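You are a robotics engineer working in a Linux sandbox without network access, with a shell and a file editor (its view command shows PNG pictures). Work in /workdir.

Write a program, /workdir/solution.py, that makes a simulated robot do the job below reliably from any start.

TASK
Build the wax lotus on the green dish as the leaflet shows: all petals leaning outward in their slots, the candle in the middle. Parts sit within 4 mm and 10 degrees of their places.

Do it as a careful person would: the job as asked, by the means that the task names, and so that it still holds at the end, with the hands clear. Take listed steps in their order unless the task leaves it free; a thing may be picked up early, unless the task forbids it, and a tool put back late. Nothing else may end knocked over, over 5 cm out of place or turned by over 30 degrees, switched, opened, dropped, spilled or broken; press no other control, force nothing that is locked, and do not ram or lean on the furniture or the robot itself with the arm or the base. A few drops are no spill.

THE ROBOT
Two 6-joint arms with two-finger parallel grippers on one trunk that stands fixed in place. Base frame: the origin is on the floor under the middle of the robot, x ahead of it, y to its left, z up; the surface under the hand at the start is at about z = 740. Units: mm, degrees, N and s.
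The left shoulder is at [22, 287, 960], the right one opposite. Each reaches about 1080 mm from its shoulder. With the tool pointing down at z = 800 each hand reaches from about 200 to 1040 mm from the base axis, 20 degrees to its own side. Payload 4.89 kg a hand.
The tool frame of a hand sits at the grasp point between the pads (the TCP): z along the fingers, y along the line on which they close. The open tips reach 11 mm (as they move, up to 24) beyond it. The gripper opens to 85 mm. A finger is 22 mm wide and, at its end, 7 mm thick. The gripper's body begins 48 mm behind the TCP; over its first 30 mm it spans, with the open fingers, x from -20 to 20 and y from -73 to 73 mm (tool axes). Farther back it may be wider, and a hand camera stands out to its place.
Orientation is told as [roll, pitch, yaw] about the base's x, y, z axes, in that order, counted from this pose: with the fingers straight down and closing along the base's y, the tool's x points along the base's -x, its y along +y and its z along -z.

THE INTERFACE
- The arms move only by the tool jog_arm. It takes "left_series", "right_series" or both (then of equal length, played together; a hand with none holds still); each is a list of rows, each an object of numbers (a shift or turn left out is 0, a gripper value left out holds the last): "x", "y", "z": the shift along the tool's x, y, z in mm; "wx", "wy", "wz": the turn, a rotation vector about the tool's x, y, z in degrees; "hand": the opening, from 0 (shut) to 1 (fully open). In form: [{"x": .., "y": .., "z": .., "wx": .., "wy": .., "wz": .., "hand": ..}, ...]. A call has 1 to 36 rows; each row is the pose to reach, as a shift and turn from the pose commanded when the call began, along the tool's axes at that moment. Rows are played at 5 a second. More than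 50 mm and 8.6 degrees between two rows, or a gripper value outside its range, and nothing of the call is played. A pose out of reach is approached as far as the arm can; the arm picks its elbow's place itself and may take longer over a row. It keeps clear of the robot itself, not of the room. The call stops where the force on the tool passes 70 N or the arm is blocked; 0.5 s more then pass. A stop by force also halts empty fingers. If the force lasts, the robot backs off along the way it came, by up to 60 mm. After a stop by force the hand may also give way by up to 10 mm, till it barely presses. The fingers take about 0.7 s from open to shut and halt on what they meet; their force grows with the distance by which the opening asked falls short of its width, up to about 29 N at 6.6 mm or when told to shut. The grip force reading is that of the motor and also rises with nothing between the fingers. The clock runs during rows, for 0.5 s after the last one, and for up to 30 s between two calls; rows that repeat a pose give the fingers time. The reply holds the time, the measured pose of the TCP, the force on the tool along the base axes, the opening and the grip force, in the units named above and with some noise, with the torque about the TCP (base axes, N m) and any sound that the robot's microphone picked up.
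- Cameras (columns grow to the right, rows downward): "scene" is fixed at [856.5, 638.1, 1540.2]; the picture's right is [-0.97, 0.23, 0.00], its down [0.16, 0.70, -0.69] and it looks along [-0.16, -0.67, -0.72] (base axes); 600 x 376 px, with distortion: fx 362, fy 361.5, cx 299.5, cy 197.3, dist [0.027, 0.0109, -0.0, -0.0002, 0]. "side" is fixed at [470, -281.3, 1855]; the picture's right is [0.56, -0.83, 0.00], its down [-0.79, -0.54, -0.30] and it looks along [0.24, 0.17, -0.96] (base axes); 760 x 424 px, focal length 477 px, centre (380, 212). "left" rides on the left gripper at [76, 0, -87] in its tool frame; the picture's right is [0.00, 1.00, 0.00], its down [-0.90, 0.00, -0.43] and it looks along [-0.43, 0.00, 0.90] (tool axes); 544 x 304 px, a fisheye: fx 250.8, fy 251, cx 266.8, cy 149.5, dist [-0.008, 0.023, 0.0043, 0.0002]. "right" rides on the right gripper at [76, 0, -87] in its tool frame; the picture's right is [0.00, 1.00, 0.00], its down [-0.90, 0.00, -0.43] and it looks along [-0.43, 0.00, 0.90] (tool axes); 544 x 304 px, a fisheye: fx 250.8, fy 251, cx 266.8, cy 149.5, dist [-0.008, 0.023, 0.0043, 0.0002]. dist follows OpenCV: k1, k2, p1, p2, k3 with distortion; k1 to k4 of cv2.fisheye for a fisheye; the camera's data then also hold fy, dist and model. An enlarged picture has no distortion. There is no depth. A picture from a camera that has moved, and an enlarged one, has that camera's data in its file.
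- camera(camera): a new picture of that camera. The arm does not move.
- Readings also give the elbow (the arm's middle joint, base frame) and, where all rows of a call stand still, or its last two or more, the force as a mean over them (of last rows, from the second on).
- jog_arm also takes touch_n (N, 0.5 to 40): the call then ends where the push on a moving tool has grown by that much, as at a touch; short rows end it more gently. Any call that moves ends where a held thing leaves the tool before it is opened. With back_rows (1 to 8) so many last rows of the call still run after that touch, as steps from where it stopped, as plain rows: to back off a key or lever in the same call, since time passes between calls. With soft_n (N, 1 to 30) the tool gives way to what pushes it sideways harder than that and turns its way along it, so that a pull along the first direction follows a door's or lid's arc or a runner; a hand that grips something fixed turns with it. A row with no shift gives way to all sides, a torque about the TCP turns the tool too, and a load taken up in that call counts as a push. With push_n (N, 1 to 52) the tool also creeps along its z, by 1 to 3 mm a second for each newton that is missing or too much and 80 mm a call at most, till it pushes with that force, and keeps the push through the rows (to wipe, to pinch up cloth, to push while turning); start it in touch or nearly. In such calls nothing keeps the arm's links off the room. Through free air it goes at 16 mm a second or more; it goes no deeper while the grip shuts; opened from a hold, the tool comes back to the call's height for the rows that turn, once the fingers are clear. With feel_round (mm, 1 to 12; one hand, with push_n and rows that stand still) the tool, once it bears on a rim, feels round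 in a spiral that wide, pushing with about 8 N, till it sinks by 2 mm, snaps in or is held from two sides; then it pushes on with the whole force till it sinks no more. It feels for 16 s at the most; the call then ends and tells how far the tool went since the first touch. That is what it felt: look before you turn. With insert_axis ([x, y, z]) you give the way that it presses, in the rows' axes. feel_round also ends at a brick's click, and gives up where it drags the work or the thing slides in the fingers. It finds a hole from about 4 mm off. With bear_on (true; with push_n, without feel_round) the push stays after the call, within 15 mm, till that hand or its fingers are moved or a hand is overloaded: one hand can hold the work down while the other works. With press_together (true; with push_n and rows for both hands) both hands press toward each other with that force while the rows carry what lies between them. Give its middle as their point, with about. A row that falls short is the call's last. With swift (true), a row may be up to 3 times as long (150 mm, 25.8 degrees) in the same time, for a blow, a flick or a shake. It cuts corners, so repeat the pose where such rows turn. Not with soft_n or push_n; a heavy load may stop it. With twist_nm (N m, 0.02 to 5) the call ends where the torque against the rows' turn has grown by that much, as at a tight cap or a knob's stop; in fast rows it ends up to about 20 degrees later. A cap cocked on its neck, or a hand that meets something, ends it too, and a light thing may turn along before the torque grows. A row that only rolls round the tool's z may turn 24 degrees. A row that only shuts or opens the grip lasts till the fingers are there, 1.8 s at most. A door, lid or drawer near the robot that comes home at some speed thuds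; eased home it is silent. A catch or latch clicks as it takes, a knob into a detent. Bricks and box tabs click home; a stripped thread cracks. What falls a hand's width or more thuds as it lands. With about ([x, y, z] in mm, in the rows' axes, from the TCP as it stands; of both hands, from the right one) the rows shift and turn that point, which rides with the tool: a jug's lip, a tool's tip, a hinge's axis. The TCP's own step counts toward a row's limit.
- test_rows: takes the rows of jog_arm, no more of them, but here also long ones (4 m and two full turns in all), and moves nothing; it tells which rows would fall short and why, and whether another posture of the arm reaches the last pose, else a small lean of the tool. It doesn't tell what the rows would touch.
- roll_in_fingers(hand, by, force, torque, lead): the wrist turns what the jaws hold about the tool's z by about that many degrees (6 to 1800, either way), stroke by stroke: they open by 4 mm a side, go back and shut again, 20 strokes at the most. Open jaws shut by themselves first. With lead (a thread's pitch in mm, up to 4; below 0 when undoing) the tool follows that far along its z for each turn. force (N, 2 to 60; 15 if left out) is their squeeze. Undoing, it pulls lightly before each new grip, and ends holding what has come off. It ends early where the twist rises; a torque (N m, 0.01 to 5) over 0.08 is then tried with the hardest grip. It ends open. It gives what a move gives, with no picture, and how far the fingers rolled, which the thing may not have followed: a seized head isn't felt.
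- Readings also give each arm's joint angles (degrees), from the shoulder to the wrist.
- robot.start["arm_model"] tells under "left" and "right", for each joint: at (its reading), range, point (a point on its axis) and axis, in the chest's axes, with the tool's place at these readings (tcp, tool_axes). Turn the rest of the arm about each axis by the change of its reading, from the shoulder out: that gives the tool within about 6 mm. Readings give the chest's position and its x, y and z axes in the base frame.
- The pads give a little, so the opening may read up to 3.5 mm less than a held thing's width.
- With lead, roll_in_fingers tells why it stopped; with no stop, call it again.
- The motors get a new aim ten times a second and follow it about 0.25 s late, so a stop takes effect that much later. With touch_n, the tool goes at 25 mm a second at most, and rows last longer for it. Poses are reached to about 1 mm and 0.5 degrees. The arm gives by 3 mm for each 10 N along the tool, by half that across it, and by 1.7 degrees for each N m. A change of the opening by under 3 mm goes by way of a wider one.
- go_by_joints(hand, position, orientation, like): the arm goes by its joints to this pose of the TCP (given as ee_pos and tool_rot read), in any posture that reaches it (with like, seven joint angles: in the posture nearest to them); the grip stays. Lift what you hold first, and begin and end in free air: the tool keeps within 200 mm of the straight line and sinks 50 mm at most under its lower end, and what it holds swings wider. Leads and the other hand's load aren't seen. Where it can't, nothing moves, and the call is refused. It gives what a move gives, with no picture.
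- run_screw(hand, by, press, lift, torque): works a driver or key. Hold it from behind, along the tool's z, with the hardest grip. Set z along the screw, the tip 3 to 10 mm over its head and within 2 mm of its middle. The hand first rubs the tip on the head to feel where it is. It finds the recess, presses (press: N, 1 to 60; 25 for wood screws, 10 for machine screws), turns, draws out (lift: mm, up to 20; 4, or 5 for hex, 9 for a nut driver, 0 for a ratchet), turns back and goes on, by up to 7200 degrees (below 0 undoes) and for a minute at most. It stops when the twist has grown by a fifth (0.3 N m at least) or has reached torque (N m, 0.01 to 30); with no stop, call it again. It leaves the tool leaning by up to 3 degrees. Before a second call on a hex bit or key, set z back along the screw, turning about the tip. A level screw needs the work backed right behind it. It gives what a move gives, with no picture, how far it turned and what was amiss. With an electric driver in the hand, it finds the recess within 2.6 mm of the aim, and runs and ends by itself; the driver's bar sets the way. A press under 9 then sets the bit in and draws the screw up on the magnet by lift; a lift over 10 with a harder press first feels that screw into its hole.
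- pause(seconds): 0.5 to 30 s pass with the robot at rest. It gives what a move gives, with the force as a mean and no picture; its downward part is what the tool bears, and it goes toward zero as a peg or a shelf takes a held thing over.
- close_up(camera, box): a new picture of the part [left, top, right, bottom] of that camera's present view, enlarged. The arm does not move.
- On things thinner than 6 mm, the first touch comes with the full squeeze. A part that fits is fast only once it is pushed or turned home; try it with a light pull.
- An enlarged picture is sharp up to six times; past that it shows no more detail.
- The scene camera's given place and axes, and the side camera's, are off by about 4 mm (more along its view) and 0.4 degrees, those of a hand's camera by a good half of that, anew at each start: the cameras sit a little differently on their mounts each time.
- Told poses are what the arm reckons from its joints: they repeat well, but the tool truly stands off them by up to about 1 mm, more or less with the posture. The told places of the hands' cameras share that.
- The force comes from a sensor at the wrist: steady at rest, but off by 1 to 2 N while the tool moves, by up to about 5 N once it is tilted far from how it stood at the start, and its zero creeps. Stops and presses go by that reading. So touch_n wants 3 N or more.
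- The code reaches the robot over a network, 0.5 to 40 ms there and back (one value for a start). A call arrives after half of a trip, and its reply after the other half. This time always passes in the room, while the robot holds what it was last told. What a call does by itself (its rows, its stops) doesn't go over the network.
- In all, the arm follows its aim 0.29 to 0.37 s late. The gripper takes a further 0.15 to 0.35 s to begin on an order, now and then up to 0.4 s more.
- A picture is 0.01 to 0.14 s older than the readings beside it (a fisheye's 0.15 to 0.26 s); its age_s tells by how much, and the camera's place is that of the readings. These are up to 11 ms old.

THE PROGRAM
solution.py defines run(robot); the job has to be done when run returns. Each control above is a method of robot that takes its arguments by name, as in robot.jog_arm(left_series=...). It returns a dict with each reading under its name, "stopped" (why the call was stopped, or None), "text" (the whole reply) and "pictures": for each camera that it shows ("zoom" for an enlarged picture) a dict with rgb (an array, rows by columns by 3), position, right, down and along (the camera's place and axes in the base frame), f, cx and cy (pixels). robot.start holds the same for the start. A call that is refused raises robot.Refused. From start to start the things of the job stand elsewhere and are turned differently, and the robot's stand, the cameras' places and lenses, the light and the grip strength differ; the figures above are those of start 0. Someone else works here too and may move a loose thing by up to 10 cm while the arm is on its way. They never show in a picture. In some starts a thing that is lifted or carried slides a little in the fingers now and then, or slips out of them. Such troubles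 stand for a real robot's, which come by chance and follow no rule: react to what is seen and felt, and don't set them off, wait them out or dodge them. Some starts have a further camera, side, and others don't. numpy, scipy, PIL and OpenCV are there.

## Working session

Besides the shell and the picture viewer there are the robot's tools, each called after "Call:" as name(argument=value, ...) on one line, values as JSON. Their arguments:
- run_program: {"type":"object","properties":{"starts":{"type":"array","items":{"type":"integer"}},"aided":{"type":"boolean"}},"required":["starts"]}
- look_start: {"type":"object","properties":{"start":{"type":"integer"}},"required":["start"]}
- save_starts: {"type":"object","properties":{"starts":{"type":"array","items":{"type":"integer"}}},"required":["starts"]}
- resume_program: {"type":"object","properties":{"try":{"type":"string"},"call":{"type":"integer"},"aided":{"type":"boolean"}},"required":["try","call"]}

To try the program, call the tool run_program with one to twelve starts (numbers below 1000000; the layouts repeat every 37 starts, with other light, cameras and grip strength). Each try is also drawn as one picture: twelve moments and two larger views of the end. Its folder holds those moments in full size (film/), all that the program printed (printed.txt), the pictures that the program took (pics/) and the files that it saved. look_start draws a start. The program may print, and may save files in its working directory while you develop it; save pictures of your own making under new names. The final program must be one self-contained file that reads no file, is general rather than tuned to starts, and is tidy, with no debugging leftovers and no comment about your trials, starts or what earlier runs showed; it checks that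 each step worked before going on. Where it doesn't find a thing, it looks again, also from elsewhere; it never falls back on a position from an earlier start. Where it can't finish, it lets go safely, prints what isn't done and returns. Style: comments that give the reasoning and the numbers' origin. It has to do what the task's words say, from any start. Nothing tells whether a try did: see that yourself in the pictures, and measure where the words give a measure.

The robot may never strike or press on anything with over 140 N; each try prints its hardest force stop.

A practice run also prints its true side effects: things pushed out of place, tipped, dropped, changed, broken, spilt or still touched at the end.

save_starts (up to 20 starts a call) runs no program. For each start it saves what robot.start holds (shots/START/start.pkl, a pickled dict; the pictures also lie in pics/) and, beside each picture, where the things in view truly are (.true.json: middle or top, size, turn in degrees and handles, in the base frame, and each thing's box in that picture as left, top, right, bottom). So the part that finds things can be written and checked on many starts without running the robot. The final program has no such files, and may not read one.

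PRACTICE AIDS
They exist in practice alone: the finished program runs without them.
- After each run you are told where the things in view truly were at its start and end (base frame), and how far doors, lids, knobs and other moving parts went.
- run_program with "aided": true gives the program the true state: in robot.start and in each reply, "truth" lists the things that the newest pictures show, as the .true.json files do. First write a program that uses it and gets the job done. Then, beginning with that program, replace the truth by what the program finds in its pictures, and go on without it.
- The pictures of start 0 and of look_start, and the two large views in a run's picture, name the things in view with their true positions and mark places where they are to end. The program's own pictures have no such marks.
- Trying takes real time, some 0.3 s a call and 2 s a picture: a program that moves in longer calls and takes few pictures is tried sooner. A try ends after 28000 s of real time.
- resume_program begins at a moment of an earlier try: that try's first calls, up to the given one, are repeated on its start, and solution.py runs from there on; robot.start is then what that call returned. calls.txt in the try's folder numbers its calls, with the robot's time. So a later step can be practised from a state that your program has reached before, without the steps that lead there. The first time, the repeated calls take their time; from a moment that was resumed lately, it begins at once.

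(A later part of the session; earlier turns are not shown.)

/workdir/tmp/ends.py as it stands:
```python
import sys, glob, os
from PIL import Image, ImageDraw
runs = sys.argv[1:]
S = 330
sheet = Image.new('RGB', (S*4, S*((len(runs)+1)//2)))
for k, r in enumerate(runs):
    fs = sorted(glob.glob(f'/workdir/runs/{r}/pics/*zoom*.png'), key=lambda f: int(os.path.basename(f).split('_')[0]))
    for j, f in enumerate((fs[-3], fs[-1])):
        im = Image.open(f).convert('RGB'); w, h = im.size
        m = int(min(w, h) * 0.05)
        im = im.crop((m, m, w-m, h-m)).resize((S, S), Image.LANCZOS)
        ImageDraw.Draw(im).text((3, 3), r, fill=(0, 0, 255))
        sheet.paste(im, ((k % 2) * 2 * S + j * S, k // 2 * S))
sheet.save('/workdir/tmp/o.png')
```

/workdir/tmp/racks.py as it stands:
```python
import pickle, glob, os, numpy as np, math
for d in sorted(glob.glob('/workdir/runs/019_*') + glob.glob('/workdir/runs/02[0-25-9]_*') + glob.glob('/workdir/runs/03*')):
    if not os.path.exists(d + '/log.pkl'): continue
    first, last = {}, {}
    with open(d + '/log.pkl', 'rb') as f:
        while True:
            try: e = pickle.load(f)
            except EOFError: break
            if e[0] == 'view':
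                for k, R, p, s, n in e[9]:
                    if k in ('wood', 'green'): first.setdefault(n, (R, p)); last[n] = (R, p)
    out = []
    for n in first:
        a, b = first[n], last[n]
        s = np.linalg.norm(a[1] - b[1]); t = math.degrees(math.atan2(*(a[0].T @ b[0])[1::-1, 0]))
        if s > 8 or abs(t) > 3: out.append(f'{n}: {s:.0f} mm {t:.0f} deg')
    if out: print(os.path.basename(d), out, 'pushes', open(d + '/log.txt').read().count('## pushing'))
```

Call:
run_program(starts=[37,38,40,43,48,50,59,62])

```text
start 37: the program ran to its end; ended at 1666 s after 788 calls; force stops 0; side effects: none; picture: runs/026_start37/film.png
truly, at the start (base frame, mm): large red petal middle [700.0, 175.0, 777.0], turned -90.0 degrees; large red petal middle [501.0, 49.0, 742.0], turned -85.0 degrees; large red petal middle [594.0, 17.0, 742.0], turned 68.0 degrees; large red petal middle [764.0, 331.0, 742.0], turned 116.0 degrees; large red petal middle [819.0, 76.0, 748.0], turned 28.0 degrees; large red petal middle [1039.0, 269.0, 742.0], turned -84.0 degrees; large red petal middle [910.0, 220.0, 748.0], turned 107.0 degrees; large red petal middle [674.0, 266.0, 748.0], turned -121.0 degrees; medium pink petal middle [1027.0, -411.0, 742.0], turned -136.0 degrees; medium pink petal middle [617.0, -505.0, 742.0], turned 83.0 degrees; medium pink petal middle [831.0, -540.0, 742.0], turned 52.0 degrees; medium pink petal middle [587.0, -114.0, 742.0], turned 144.0 degrees; medium pink petal middle [550.0, -317.0, 742.0], turned 98.0 degrees; medium pink petal middle [705.0, -484.0, 742.0], turned 29.0 degrees; small white petal middle [637.0, -238.0, 743.0], turned 122.0 degrees; small white petal middle [794.0, -295.0, 749.0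], turned 69.0 degrees
truly, at the end (base frame, mm): large red petal middle [718.0, -173.0, 779.0], turned 157.0 degrees; large red petal middle [783.0, -173.0, 779.0], turned -158.0 degrees; large red petal middle [672.0, -63.0, 779.0], turned 67.0 degrees; large red petal middle [829.0, -63.0, 779.0], turned -68.0 degrees; large red petal middle [783.0, -17.0, 779.0], turned -23.0 degrees; large red petal middle [829.0, -127.0, 779.0], turned -113.0 degrees; large red petal middle [718.0, -17.0, 779.0], turned 22.0 degrees; large red petal middle [672.0, -128.0, 779.0], turned 112.0 degrees; medium pink petal middle [700.0, -66.0, 795.0], turned 60.0 degrees; medium pink petal middle [801.0, -66.0, 795.0], turned -60.0 degrees; medium pink petal middle [750.0, -154.0, 795.0], turned 180.0 degrees; medium pink petal middle [801.0, -124.0, 795.0], turned -120.0 degrees; medium pink petal middle [750.0, -37.0, 795.0], turned 0.0 degrees; medium pink petal middle [700.0, -124.0, 795.0], turned 120.0 degrees; small white petal middle [761.0, -65.0, 803.0], turned -18.0 degrees; small white petal middle [760.0, -126.0, 803.0], turned -162.0 degrees
the lotus is built
built 20 real 2718 cpu 240 MB 371

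start 38: the program ran to its end; ended at 2007 s after 950 calls; force stops 0; side effects: none; picture: runs/026_start38/film.png
truly, at the start (base frame, mm): large red petal middle [646.0, 272.0, 748.0], turned -14.0 degrees; large red petal middle [761.0, 369.0, 742.0], turned 164.0 degrees; large red petal middle [795.0, 300.0, 777.0], turned -90.0 degrees; large red petal middle [789.0, 97.0, 748.0], turned 28.0 degrees; large red petal middle [568.0, -13.0, 742.0], turned 68.0 degrees; large red petal middle [868.0, 346.0, 754.0], turned 168.0 degrees; large red petal middle [944.0, 249.0, 742.0], turned -82.0 degrees; large red petal middle [681.0, 120.0, 750.0], turned -71.0 degrees; medium pink petal middle [593.0, -401.0, 742.0], turned -168.0 degrees; medium pink petal middle [692.0, -302.0, 755.0], turned 18.0 degrees; medium pink petal middle [790.0, -503.0, 742.0], turned -174.0 degrees; medium pink petal middle [628.0, -186.0, 748.0], turned -126.0 degrees; medium pink petal middle [446.0, -196.0, 742.0], turned 80.0 degrees; medium pink petal middle [916.0, -444.0, 742.0], turned -20.0 degrees; small white petal middle [872.0, -252.0, 761.0], turned -25.0 degrees; small white petal middle [849.0, -361.0, 753.0], turned -93.0 degrees
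truly, at the end (base frame, mm): large red petal middle [672.0, -77.0, 779.0], turned 112.0 degrees; large red petal middle [672.0, -13.0, 779.0], turned 67.0 degrees; large red petal middle [783.0, -124.0, 779.0], turned -158.0 degrees; large red petal middle [829.0, -13.0, 779.0], turned -68.0 degrees; large red petal middle [718.0, 33.0, 779.0], turned 22.0 degrees; large red petal middle [829.0, -77.0, 779.0], turned -113.0 degrees; large red petal middle [718.0, -124.0, 779.0], turned 157.0 degrees; large red petal middle [783.0, 33.0, 779.0], turned -23.0 degrees; medium pink petal middle [750.0, 13.0, 795.0], turned 0.0 degrees; medium pink petal middle [700.0, -16.0, 795.0], turned 60.0 degrees; medium pink petal middle [801.0, -74.0, 795.0], turned -120.0 degrees; medium pink petal middle [801.0, -16.0, 795.0], turned -60.0 degrees; medium pink petal middle [750.0, -104.0, 795.0], turned 180.0 degrees; medium pink petal middle [700.0, -75.0, 795.0], turned 120.0 degrees; small white petal middle [760.0, -76.0, 803.0], turned -162.0 degrees; small white petal middle [725.0, -26.0, 803.0], turned 54.0 degrees
the lotus is built
built 20 real 3153 cpu 292 MB 371

start 40: the program ran to its end; ended at 1395 s after 719 calls; force stops 0; side effects: none; picture: runs/026_start40/film.png
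truly, at the start (base frame, mm): large red petal middle [700.0, 225.0, 777.0], turned -90.0 degrees; large red petal middle [748.0, 421.0, 742.0], turned -42.0 degrees; large red petal middle [603.0, 120.0, 742.0], turned -5.0 degrees; large red petal middle [535.0, -19.0, 742.0], turned 142.0 degrees; large red petal middle [886.0, 36.0, 742.0], turned 18.0 degrees; large red petal middle [930.0, 390.0, 742.0], turned -172.0 degrees; large red petal middle [890.0, 225.0, 777.0], turned -90.0 degrees; large red petal middle [800.0, 114.0, 748.0], turned -62.0 degrees; medium pink petal middle [767.0, -369.0, 754.0], turned -100.0 degrees; medium pink petal middle [621.0, -310.0, 748.0], turned -48.0 degrees; medium pink petal middle [600.0, -142.0, 742.0], turned 164.0 degrees; medium pink petal middle [465.0, -133.0, 742.0], turned 58.0 degrees; medium pink petal middle [773.0, -165.0, 742.0], turned 6.0 degrees; medium pink petal middle [852.0, -465.0, 742.0], turned 13.0 degrees; small white petal middle [636.0, -89.0, 743.0], turned 179.0 degrees; small white petal middle [911.0, -187.0, 743.0], turned 1.0 degrees
truly, at the end (base frame, mm): large red petal middle [783.0, -124.0, 779.0], turned -158.0 degrees; large red petal middle [829.0, -77.0, 779.0], turned -113.0 degrees; large red petal middle [672.0, -78.0, 779.0], turned 112.0 degrees; large red petal middle [718.0, -124.0, 779.0], turned 157.0 degrees; large red petal middle [829.0, -13.0, 779.0], turned -68.0 degrees; large red petal middle [672.0, -13.0, 779.0], turned 67.0 degrees; large red petal middle [783.0, 33.0, 779.0], turned -23.0 degrees; large red petal middle [718.0, 33.0, 779.0], turned 22.0 degrees; medium pink petal middle [751.0, 13.0, 795.0], turned 0.0 degrees; medium pink petal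 middle [700.0, -16.0, 795.0], turned 60.0 degrees; medium pink petal middle [801.0, -16.0, 795.0], turned -60.0 degrees; medium pink petal middle [751.0, -104.0, 795.0], turned 180.0 degrees; medium pink petal middle [801.0, -74.0, 795.0], turned -120.0 degrees; medium pink petal middle [700.0, -75.0, 795.0], turned 120.0 degrees; small white petal middle [725.0, -26.0, 803.0], turned 54.0 degrees; small white petal middle [783.0, -45.0, 803.0], turned -90.0 degrees
the lotus is built
built 20 real 2325 cpu 139 MB 378

start 43: the program ran to its end; ended at 1423 s after 683 calls; force stops 0; side effects: none; picture: runs/026_start43/film.png
truly, at the start (base frame, mm): large red petal middle [700.0, 275.0, 777.0], turned -90.0 degrees; large red petal middle [545.0, 282.0, 742.0], turned -30.0 degrees; large red petal middle [653.0, 180.0, 744.0], turned -151.0 degrees; large red petal middle [771.0, 135.0, 742.0], turned 94.0 degrees; large red petal middle [876.0, 104.0, 743.0], turned 163.0 degrees; large red petal middle [803.0, 412.0, 742.0], turned 93.0 degrees; large red petal middle [707.0, 432.0, 742.0], turned -115.0 degrees; large red petal middle [995.0, 370.0, 742.0], turned -151.0 degrees; medium pink petal middle [807.0, -335.0, 748.0], turned -121.0 degrees; medium pink petal middle [491.0, -224.0, 742.0], turned 149.0 degrees; medium pink petal middle [555.0, -306.0, 742.0], turned 177.0 degrees; medium pink petal middle [868.0, -410.0, 742.0], turned 77.0 degrees; medium pink petal middle [577.0, -431.0, 742.0], turned 176.0 degrees; medium pink petal middle [629.0, -100.0, 742.0], turned -67.0 degrees; small white petal middle [858.0, -187.0, 763.0], turned 171.0 degrees; small white petal middle [909.0, 71.0, 743.0], turned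 -25.0 degrees
truly, at the end (base frame, mm): large red petal middle [672.0, -28.0, 779.0], turned 112.0 degrees; large red petal middle [783.0, -73.0, 779.0], turned -158.0 degrees; large red petal middle [783.0, 83.0, 779.0], turned -23.0 degrees; large red petal middle [829.0, 37.0, 779.0], turned -68.0 degrees; large red petal middle [672.0, 37.0, 779.0], turned 67.0 degrees; large red petal middle [718.0, 83.0, 779.0], turned 22.0 degrees; large red petal middle [718.0, -73.0, 779.0], turned 157.0 degrees; large red petal middle [829.0, -27.0, 779.0], turned -113.0 degrees; medium pink petal middle [801.0, 34.0, 795.0], turned -60.0 degrees; medium pink petal middle [750.0, -54.0, 795.0], turned 180.0 degrees; medium pink petal middle [751.0, 63.0, 795.0], turned 0.0 degrees; medium pink petal middle [700.0, -25.0, 795.0], turned 120.0 degrees; medium pink petal middle [801.0, -24.0, 795.0], turned -120.0 degrees; medium pink petal middle [700.0, 34.0, 795.0], turned 60.0 degrees; small white petal middle [724.0, -14.0, 803.0], turned 126.0 degrees; small white petal middle [783.0, 5.0, 803.0], turned -90.0 degrees
the lotus is built
built 20 real 2391 cpu 202 MB 370

start 48: the program ran to its end; ended at 1501 s after 755 calls; force stops 0; side effects: none; picture: runs/026_start48/film.png
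truly, at the start (base frame, mm): large red petal middle [523.0, 116.0, 742.0], turned 99.0 degrees; large red petal middle [761.0, 182.0, 751.0], turned -59.0 degrees; large red petal middle [694.0, 477.0, 742.0], turned 96.0 degrees; large red petal middle [1055.0, 270.0, 742.0], turned -73.0 degrees; large red petal middle [903.0, 196.0, 743.0], turned -31.0 degrees; large red petal middle [971.0, 457.0, 742.0], turned 3.0 degrees; large red petal middle [890.0, 275.0, 777.0], turned -90.0 degrees; large red petal middle [533.0, 246.0, 742.0], turned -58.0 degrees; medium pink petal middle [537.0, -183.0, 742.0], turned -132.0 degrees; medium pink petal middle [563.0, -237.0, 742.0], turned -58.0 degrees; medium pink petal middle [677.0, -446.0, 742.0], turned -173.0 degrees; medium pink petal middle [946.0, -343.0, 742.0], turned -92.0 degrees; medium pink petal middle [761.0, -435.0, 742.0], turned 17.0 degrees; medium pink petal middle [768.0, -329.0, 756.0], turned -68.0 degrees; small white petal middle [902.0, 61.0, 743.0], turned 164.0 degrees; small white petal middle [781.0, -130.0, 743.0], turned -113.0 degrees
truly, at the end (base frame, mm): large red petal middle [672.0, -27.0, 779.0], turned 112.0 degrees; large red petal middle [829.0, 37.0, 779.0], turned -68.0 degrees; large red petal middle [718.0, -73.0, 779.0], turned 157.0 degrees; large red petal middle [672.0, 38.0, 779.0], turned 67.0 degrees; large red petal middle [718.0, 83.0, 779.0], turned 22.0 degrees; large red petal middle [783.0, 83.0, 779.0], turned -23.0 degrees; large red petal middle [783.0, -73.0, 779.0], turned -158.0 degrees; large red petal middle [829.0, -27.0, 779.0], turned -113.0 degrees; medium pink petal middle [750.0, -54.0, 795.0], turned 180.0 degrees; medium pink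 petal middle [801.0, 34.0, 795.0], turned -60.0 degrees; medium pink petal middle [801.0, -25.0, 795.0], turned -120.0 degrees; medium pink petal middle [700.0, 34.0, 795.0], turned 60.0 degrees; medium pink petal middle [700.0, -24.0, 795.0], turned 120.0 degrees; medium pink petal middle [750.0, 64.0, 795.0], turned 0.0 degrees; small white petal middle [760.0, -26.0, 803.0], turned -162.0 degrees; small white petal middle [725.0, 24.0, 803.0], turned 54.0 degrees
the lotus is built
built 20 real 2432 cpu 156 MB 380

start 50: the program ran to its end; ended at 1352 s after 696 calls; force stops 0; side effects: none; picture: runs/026_start50/film.png
truly, at the start (base frame, mm): large red petal middle [898.0, 0.0, 742.0], turned -139.0 degrees; large red petal middle [541.0, -7.0, 742.0], turned 147.0 degrees; large red petal middle [1041.0, 358.0, 742.0], turned 100.0 degrees; large red petal middle [764.0, 326.0, 777.0], turned -88.0 degrees; large red petal middle [693.0, 179.0, 742.0], turned 13.0 degrees; large red petal middle [563.0, 102.0, 742.0], turned 101.0 degrees; large red petal middle [758.0, 435.0, 743.0], turned 93.0 degrees; large red petal middle [787.0, 155.0, 742.0], turned -98.0 degrees; medium pink petal middle [633.0, -49.0, 742.0], turned -165.0 degrees; medium pink petal middle [567.0, -375.0, 742.0], turned -92.0 degrees; medium pink petal middle [993.0, -422.0, 742.0], turned -81.0 degrees; medium pink petal middle [508.0, -256.0, 742.0], turned 73.0 degrees; medium pink petal middle [762.0, -149.0, 746.0], turned 39.0 degrees; medium pink petal middle [655.0, -414.0, 742.0], turned -162.0 degrees; small white petal middle [873.0, -401.0, 744.0], turned -81.0 degrees; small white petal middle [593.0, -178.0, 743.0], turned -174.0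 degrees
truly, at the end (base frame, mm): large red petal middle [829.0, 37.0, 779.0], turned -67.0 degrees; large red petal middle [783.0, -73.0, 779.0], turned -157.0 degrees; large red petal middle [672.0, 37.0, 779.0], turned 68.0 degrees; large red petal middle [783.0, 83.0, 779.0], turned -22.0 degrees; large red petal middle [672.0, -28.0, 779.0], turned 113.0 degrees; large red petal middle [718.0, -74.0, 779.0], turned 158.0 degrees; large red petal middle [829.0, -28.0, 779.0], turned -112.0 degrees; large red petal middle [718.0, 83.0, 779.0], turned 23.0 degrees; medium pink petal middle [801.0, 34.0, 795.0], turned -60.0 degrees; medium pink petal middle [801.0, -24.0, 795.0], turned -120.0 degrees; medium pink petal middle [700.0, -25.0, 795.0], turned 120.0 degrees; medium pink petal middle [751.0, -54.0, 795.0], turned -180.0 degrees; medium pink petal middle [700.0, 34.0, 795.0], turned 60.0 degrees; medium pink petal middle [750.0, 63.0, 795.0], turned 0.0 degrees; small white petal middle [760.0, -26.0, 803.0], turned -162.0 degrees; small white petal middle [760.0, 34.0, 803.0], turned -18.0 degrees
the lotus is built
built 20 real 2275 cpu 153 MB 380

start 59: the program ran to its end; ended at 1437 s after 719 calls; force stops 0; side effects: none; picture: runs/026_start59/film.png
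truly, at the start (base frame, mm): large red petal middle [723.0, 432.0, 742.0], turned 138.0 degrees; large red petal middle [830.0, 27.0, 742.0], turned 110.0 degrees; large red petal middle [522.0, 139.0, 742.0], turned 48.0 degrees; large red petal middle [745.0, 225.0, 777.0], turned -90.0 degrees; large red petal middle [748.0, 310.0, 749.0], turned 143.0 degrees; large red petal middle [640.0, 306.0, 748.0], turned 144.0 degrees; large red petal middle [484.0, -14.0, 742.0], turned 124.0 degrees; large red petal middle [921.0, 248.0, 742.0], turned -122.0 degrees; medium pink petal middle [639.0, -188.0, 748.0], turned -178.0 degrees; medium pink petal middle [420.0, -327.0, 742.0], turned 128.0 degrees; medium pink petal middle [921.0, -320.0, 742.0], turned -176.0 degrees; medium pink petal middle [635.0, 82.0, 742.0], turned 90.0 degrees; medium pink petal middle [476.0, -105.0, 742.0], turned 96.0 degrees; medium pink petal middle [742.0, -353.0, 743.0], turned 161.0 degrees; small white petal middle [709.0, 68.0, 743.0], turned 94.0 degrees; small white petal middle [803.0, -462.0, 743.0], turned 67.0 degrees
truly, at the end (base frame, mm): large red petal middle [668.0, -123.0, 779.0], turned 157.0 degrees; large red petal middle [779.0, -13.0, 779.0], turned -68.0 degrees; large red petal middle [622.0, -77.0, 779.0], turned 112.0 degrees; large red petal middle [733.0, -124.0, 779.0], turned -158.0 degrees; large red petal middle [622.0, -12.0, 779.0], turned 67.0 degrees; large red petal middle [733.0, 33.0, 779.0], turned -23.0 degrees; large red petal middle [668.0, 33.0, 779.0], turned 22.0 degrees; large red petal middle [779.0, -78.0, 779.0], turned -113.0 degrees; medium pink petal middle [701.0, 13.0, 795.0], turned 0.0 degrees; medium pink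 petal middle [701.0, -104.0, 795.0], turned 180.0 degrees; medium pink petal middle [650.0, -16.0, 795.0], turned 60.0 degrees; medium pink petal middle [751.0, -16.0, 795.0], turned -60.0 degrees; medium pink petal middle [650.0, -74.0, 795.0], turned 120.0 degrees; medium pink petal middle [751.0, -75.0, 795.0], turned -120.0 degrees; small white petal middle [711.0, -15.0, 803.0], turned -18.0 degrees; small white petal middle [674.0, -27.0, 803.0], turned 54.0 degrees
the lotus is built
built 20 real 2460 cpu 160 MB 372

start 62: the program ran to its end; ended at 1327 s after 669 calls; force stops 0; side effects: none; picture: runs/026_start62/film.png
truly, at the start (base frame, mm): large red petal middle [493.0, 87.0, 742.0], turned -9.0 degrees; large red petal middle [684.0, 171.0, 748.0], turned -47.0 degrees; large red petal middle [751.0, 407.0, 742.0], turned -22.0 degrees; large red petal middle [761.0, 265.0, 777.0], turned -93.0 degrees; large red petal middle [845.0, 311.0, 749.0], turned 68.0 degrees; large red petal middle [945.0, 397.0, 742.0], turned 33.0 degrees; large red petal middle [469.0, 187.0, 742.0], turned -38.0 degrees; large red petal middle [607.0, 335.0, 748.0], turned -25.0 degrees; medium pink petal middle [635.0, -98.0, 742.0], turned -6.0 degrees; medium pink petal middle [600.0, -230.0, 749.0], turned 113.0 degrees; medium pink petal middle [504.0, -258.0, 742.0], turned -73.0 degrees; medium pink petal middle [503.0, -61.0, 742.0], turned 87.0 degrees; medium pink petal middle [436.0, -86.0, 742.0], turned -31.0 degrees; medium pink petal middle [757.0, -440.0, 742.0], turned -47.0 degrees; small white petal middle [780.0, -334.0, 752.0], turned -37.0 degrees; small white petal middle [791.0, -299.0, 756.0], turned -135.0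 degrees
truly, at the end (base frame, mm): large red petal middle [668.0, 83.0, 779.0], turned 22.0 degrees; large red petal middle [779.0, 37.0, 779.0], turned -68.0 degrees; large red petal middle [733.0, 83.0, 779.0], turned -23.0 degrees; large red petal middle [622.0, -27.0, 779.0], turned 112.0 degrees; large red petal middle [622.0, 38.0, 779.0], turned 67.0 degrees; large red petal middle [668.0, -74.0, 779.0], turned 157.0 degrees; large red petal middle [733.0, -73.0, 779.0], turned -158.0 degrees; large red petal middle [779.0, -28.0, 779.0], turned -113.0 degrees; medium pink petal middle [650.0, -24.0, 795.0], turned 120.0 degrees; medium pink petal middle [751.0, 34.0, 795.0], turned -60.0 degrees; medium pink petal middle [700.0, 63.0, 795.0], turned 0.0 degrees; medium pink petal middle [701.0, -54.0, 795.0], turned 180.0 degrees; medium pink petal middle [650.0, 34.0, 795.0], turned 60.0 degrees; medium pink petal middle [751.0, -25.0, 795.0], turned -120.0 degrees; small white petal middle [676.0, -13.0, 804.0], turned 126.0 degrees; small white petal middle [711.0, -25.0, 803.0], turned -162.0 degrees
the lotus is built
built 20 real 2283 cpu 165 MB 455
```

```bash
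cd /workdir; ls runs | tail -12; python tmp/ends.py 026_start37 026_start38 026_start40 026_start43 026_start48 026_start50 026_start59 026_start62; for s in 37 38 40 43 48 50 59 62; do echo "== $s"; grep -E "##|STOP|SOUND|TRACE" runs/026_start$s/log.txt | grep -v "is in place\|laying" | cut -c1-200; done
```

```text
025_start51
025_start53
025_start54
025_start56
026_start37
026_start38
026_start40
026_start43
026_start48
026_start50
026_start59
026_start62
== 37
    80   140 c47 ## found {'red': 8, 'pink': 6, 'white': 5, 'candle': 1}
   403   954 c198 STOP stopped in row 20 (left hand): the held thing left the tool; the commanded pose is now the measured one
   403   954 c198 SOUND ['heard: thud']
   408   954 c198 ## trouble: the red part has left the fingers
   643  1262 c302 STOP stopped in row 18 (left hand): the held thing left the tool; the commanded pose is now the measured one
   643  1262 c302 SOUND ['heard: thud']
   647  1262 c302 ## trouble: the red part has left the fingers
  1661  2715 c787 ## the lotus is built
== 38
    80   132 c47 ## found {'red': 8, 'pink': 6, 'white': 5, 'candle': 1}
   468  1062 c216 STOP stopped in row 11 (left hand): the held thing left the tool; the commanded pose is now the measured one
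   471  1062 c216 ## trouble: the red part has left the fingers
   720  1359 c330 STOP stopped in row 11 (left hand): the held thing left the tool; the commanded pose is now the measured one
   720  1359 c330 SOUND ['heard: thud']
   724  1359 c330 ## trouble: stopped in row 11 (left hand): the held thing left the tool; the commanded pose is now the measured one
   843  1526 c385 ## trouble: the grasp on the pink part failed
  1384  2293 c648 STOP stopped in row 7 (left hand): the held thing left the tool; the commanded pose is now the measured one
  1386  2293 c648 ## trouble: the white part has left the fingers
  1572  2576 c742 ## pushing a white part into the open
  1750  2792 c825 ## pushing a white part into the open
  2001  3148 c949 ## the lotus is built
== 40
    78   148 c47 ## found {'red': 8, 'pink': 6, 'white': 5, 'candle': 1}
  1389  2320 c718 ## the lotus is built
== 43
    81   148 c47 ## found {'red': 8, 'pink': 6, 'white': 5, 'candle': 1}
  1417  2386 c682 ## the lotus is built
== 48
    79   145 c47 ## found {'red': 8, 'pink': 6, 'white': 5, 'candle': 1}
  1497  2429 c754 ## the lotus is built
== 50
    78   148 c47 ## found {'red': 8, 'pink': 6, 'white': 5, 'candle': 1}
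  1182  2027 c609 STOP stopped in row 16 (right hand): the held thing left the tool; the commanded pose is now the measured one
  1186  2027 c609 ## trouble: the white part has left the fingers
  1345  2270 c695 ## the lotus is built
== 59
    78   144 c47 ## found {'red': 8, 'pink': 6, 'white': 5, 'candle': 1}
   547  1165 c275 ## pushing a red part into the open
  1431  2456 c718 ## the lotus is built
== 62
    79   170 c47 ## found {'red': 8, 'pink': 6, 'white': 5, 'candle': 1}
   476  1098 c235 STOP stopped in row 7 (left hand): the held thing left the tool; the commanded pose is now the measured one
   478  1098 c235 ## trouble: the red part has left the fingers
  1321  2278 c668 ## the lotus is built
```

View /workdir/tmp/o.png

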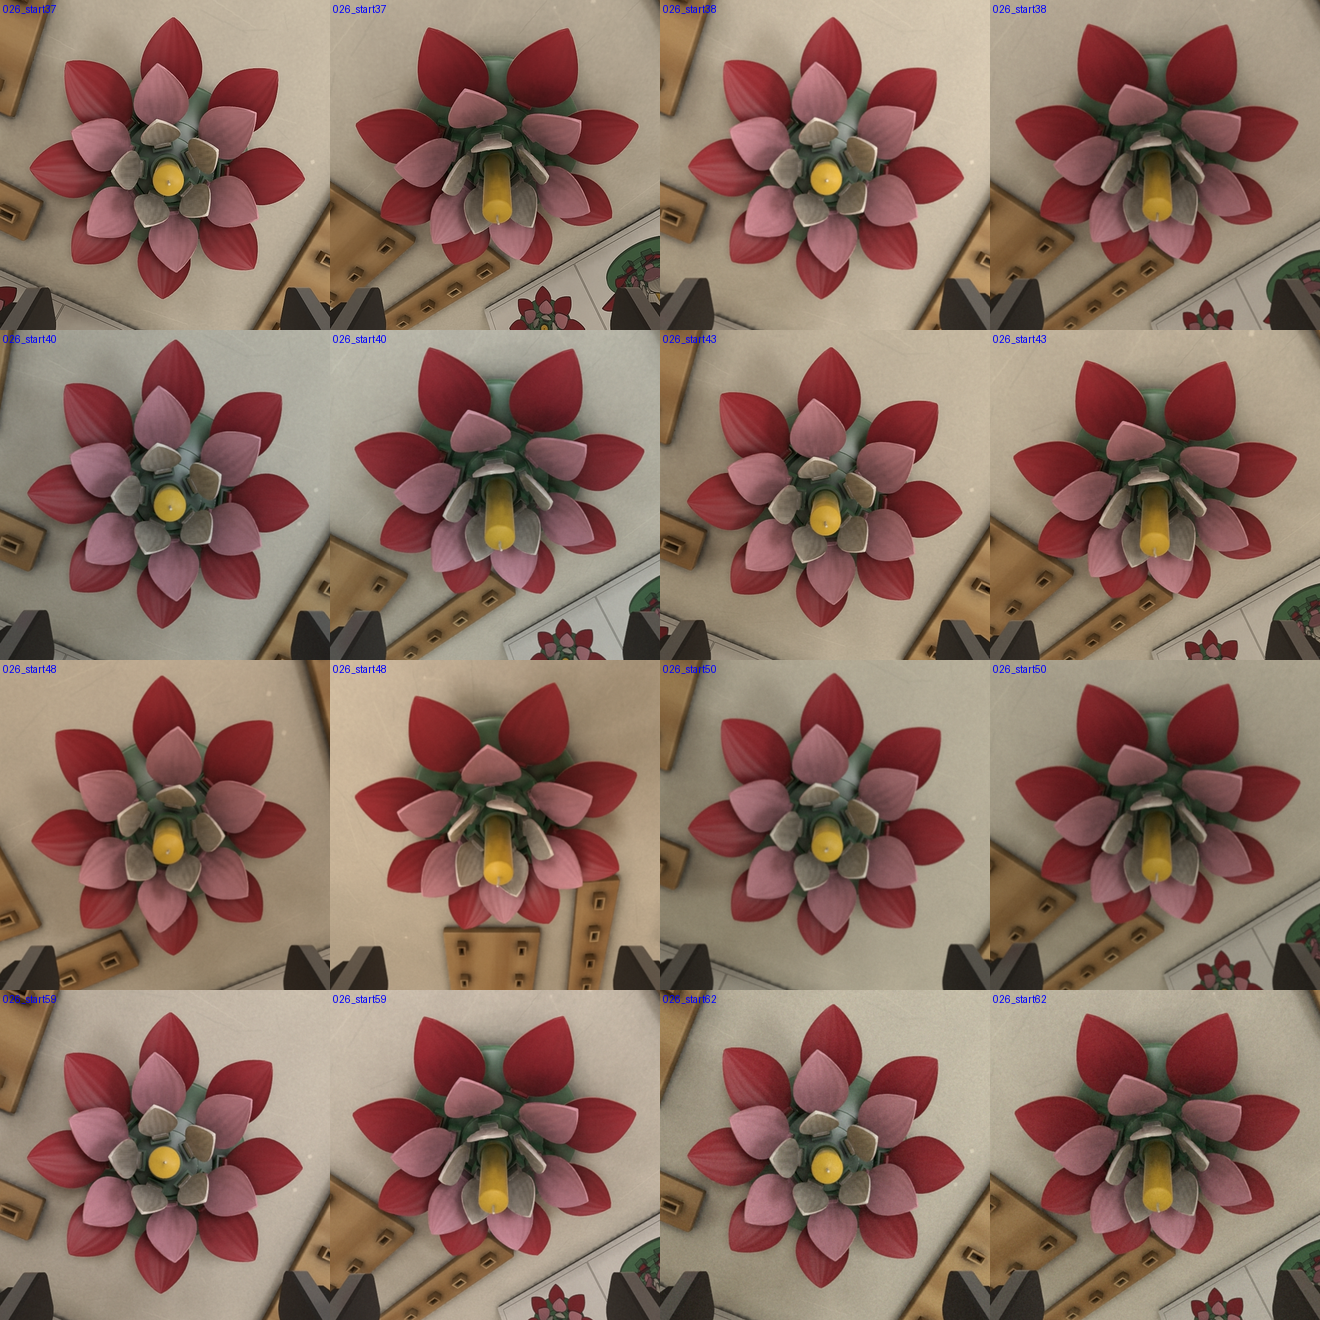

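```bash
cd /workdir; python tmp/racks.py 2>&1 | tail -12; python tmp/drops.py 2>&1 | tail -20; cat build.sh; ./build.sh final; python tmp/lint.py; wc solution.py
```

```text
021_start1 ['64: 8 mm 0 deg'] pushes 6
021_start3 ['64: 8 mm -5 deg'] pushes 8
022_start29 ['64: 45 mm 4 deg'] pushes 3
025_start54 ['96: 10 mm 1 deg'] pushes 5
026_start38 456 drop red edges [761, 368, 752] left cost 1.48 tilt 22.4 th 20.0 w 49.60 slot 11 [-0.1  0.5 -1.4] [ 0.8 -0.6 -1.4]
026_start38 829 miss pink edges [629, -186, 754] right cost 2.02 tilt 12.62 th 40.0 w 0.00 closed  
026_start38 1373 drop white edges [520, 136, 744] left cost 3.97 tilt 0.5 th 80.0 w 31.60 closed 7 
026_start50 1169 drop white ends [874, -401, 746] right cost 2.92 tilt 1.25 th 79.8 w 68.40 held 16 [ 3.5  3.1 -0.5] [ 0.7 -2.3 -0.6]
026_start62 466 drop red collar [844, 307, 758] left cost 5.91 tilt 9.17 th 43.96 w 16.40 closed 7 
('candle', 'top') {'ok': 63}
('pink', 'collar') {'ok': 79, 'drop': 2, 'miss': 1}
('pink', 'edges') {'ok': 278, 'drop': 2, 'miss': 2}
('pink', 'ends') {'ok': 4}
('pink', 'side') {'ok': 3}
('red', 'collar') {'ok': 70, 'other': 1, 'drop': 1}
('red', 'edges') {'ok': 388, 'miss': 11, 'drop': 11}
('red', 'ends') {'ok': 4}
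('red', 'flat') {'ok': 1}
('red', 'side') {'ok': 15, 'drop': 2}
('white', 'collar') {'ok': 111, 'drop': 2, 'miss': 1, 'other': 1}
('white', 'edges') {'ok': 196, 'other': 1, 'drop': 2}
('white', 'ends') {'ok': 22, 'drop': 4, 'miss': 1}
('white', 'tip') {'ok': 2}
{0: {'ok': 40}, 10: {'ok': 36, 'miss': 1}, 12: {'ok': 3, 'miss': 4}, 20: {'ok': 201, 'drop': 7}, 22: {'ok': 6, 'miss': 3, 'drop': 2}, 30: {'ok': 49, 'miss': 3}, 40: {'ok': 27, 'drop': 1}, 50: {'ok': 24, 'drop': 1}, 70: {'ok': 2}}
#!/bin/sh
# ./build.sh [extra python line]  -> debug build;  ./build.sh final -> clean build
cd /workdir
if [ "$1" = final ]; then cat src/head.py src/kin.py src/hand.py src/cam.py src/shapes.py src/dish.py src/find.py src/plan.py src/job.py | grep -v '# DEBUG' > solution.py
else cat src/head.py src/kin.py src/hand.py src/cam.py src/shapes.py src/dish.py src/find.py src/plan.py src/job.py src/debug.py > solution.py; echo "$1" >> solution.py; fi
python -c "import ast;ast.parse(open('solution.py').read())" && wc -l solution.py
2330 solution.py
once: ['__matmul__', '__call__', 'run']
rim_score {'inside'}
long []
  2330  16150 125719 solution.py
```

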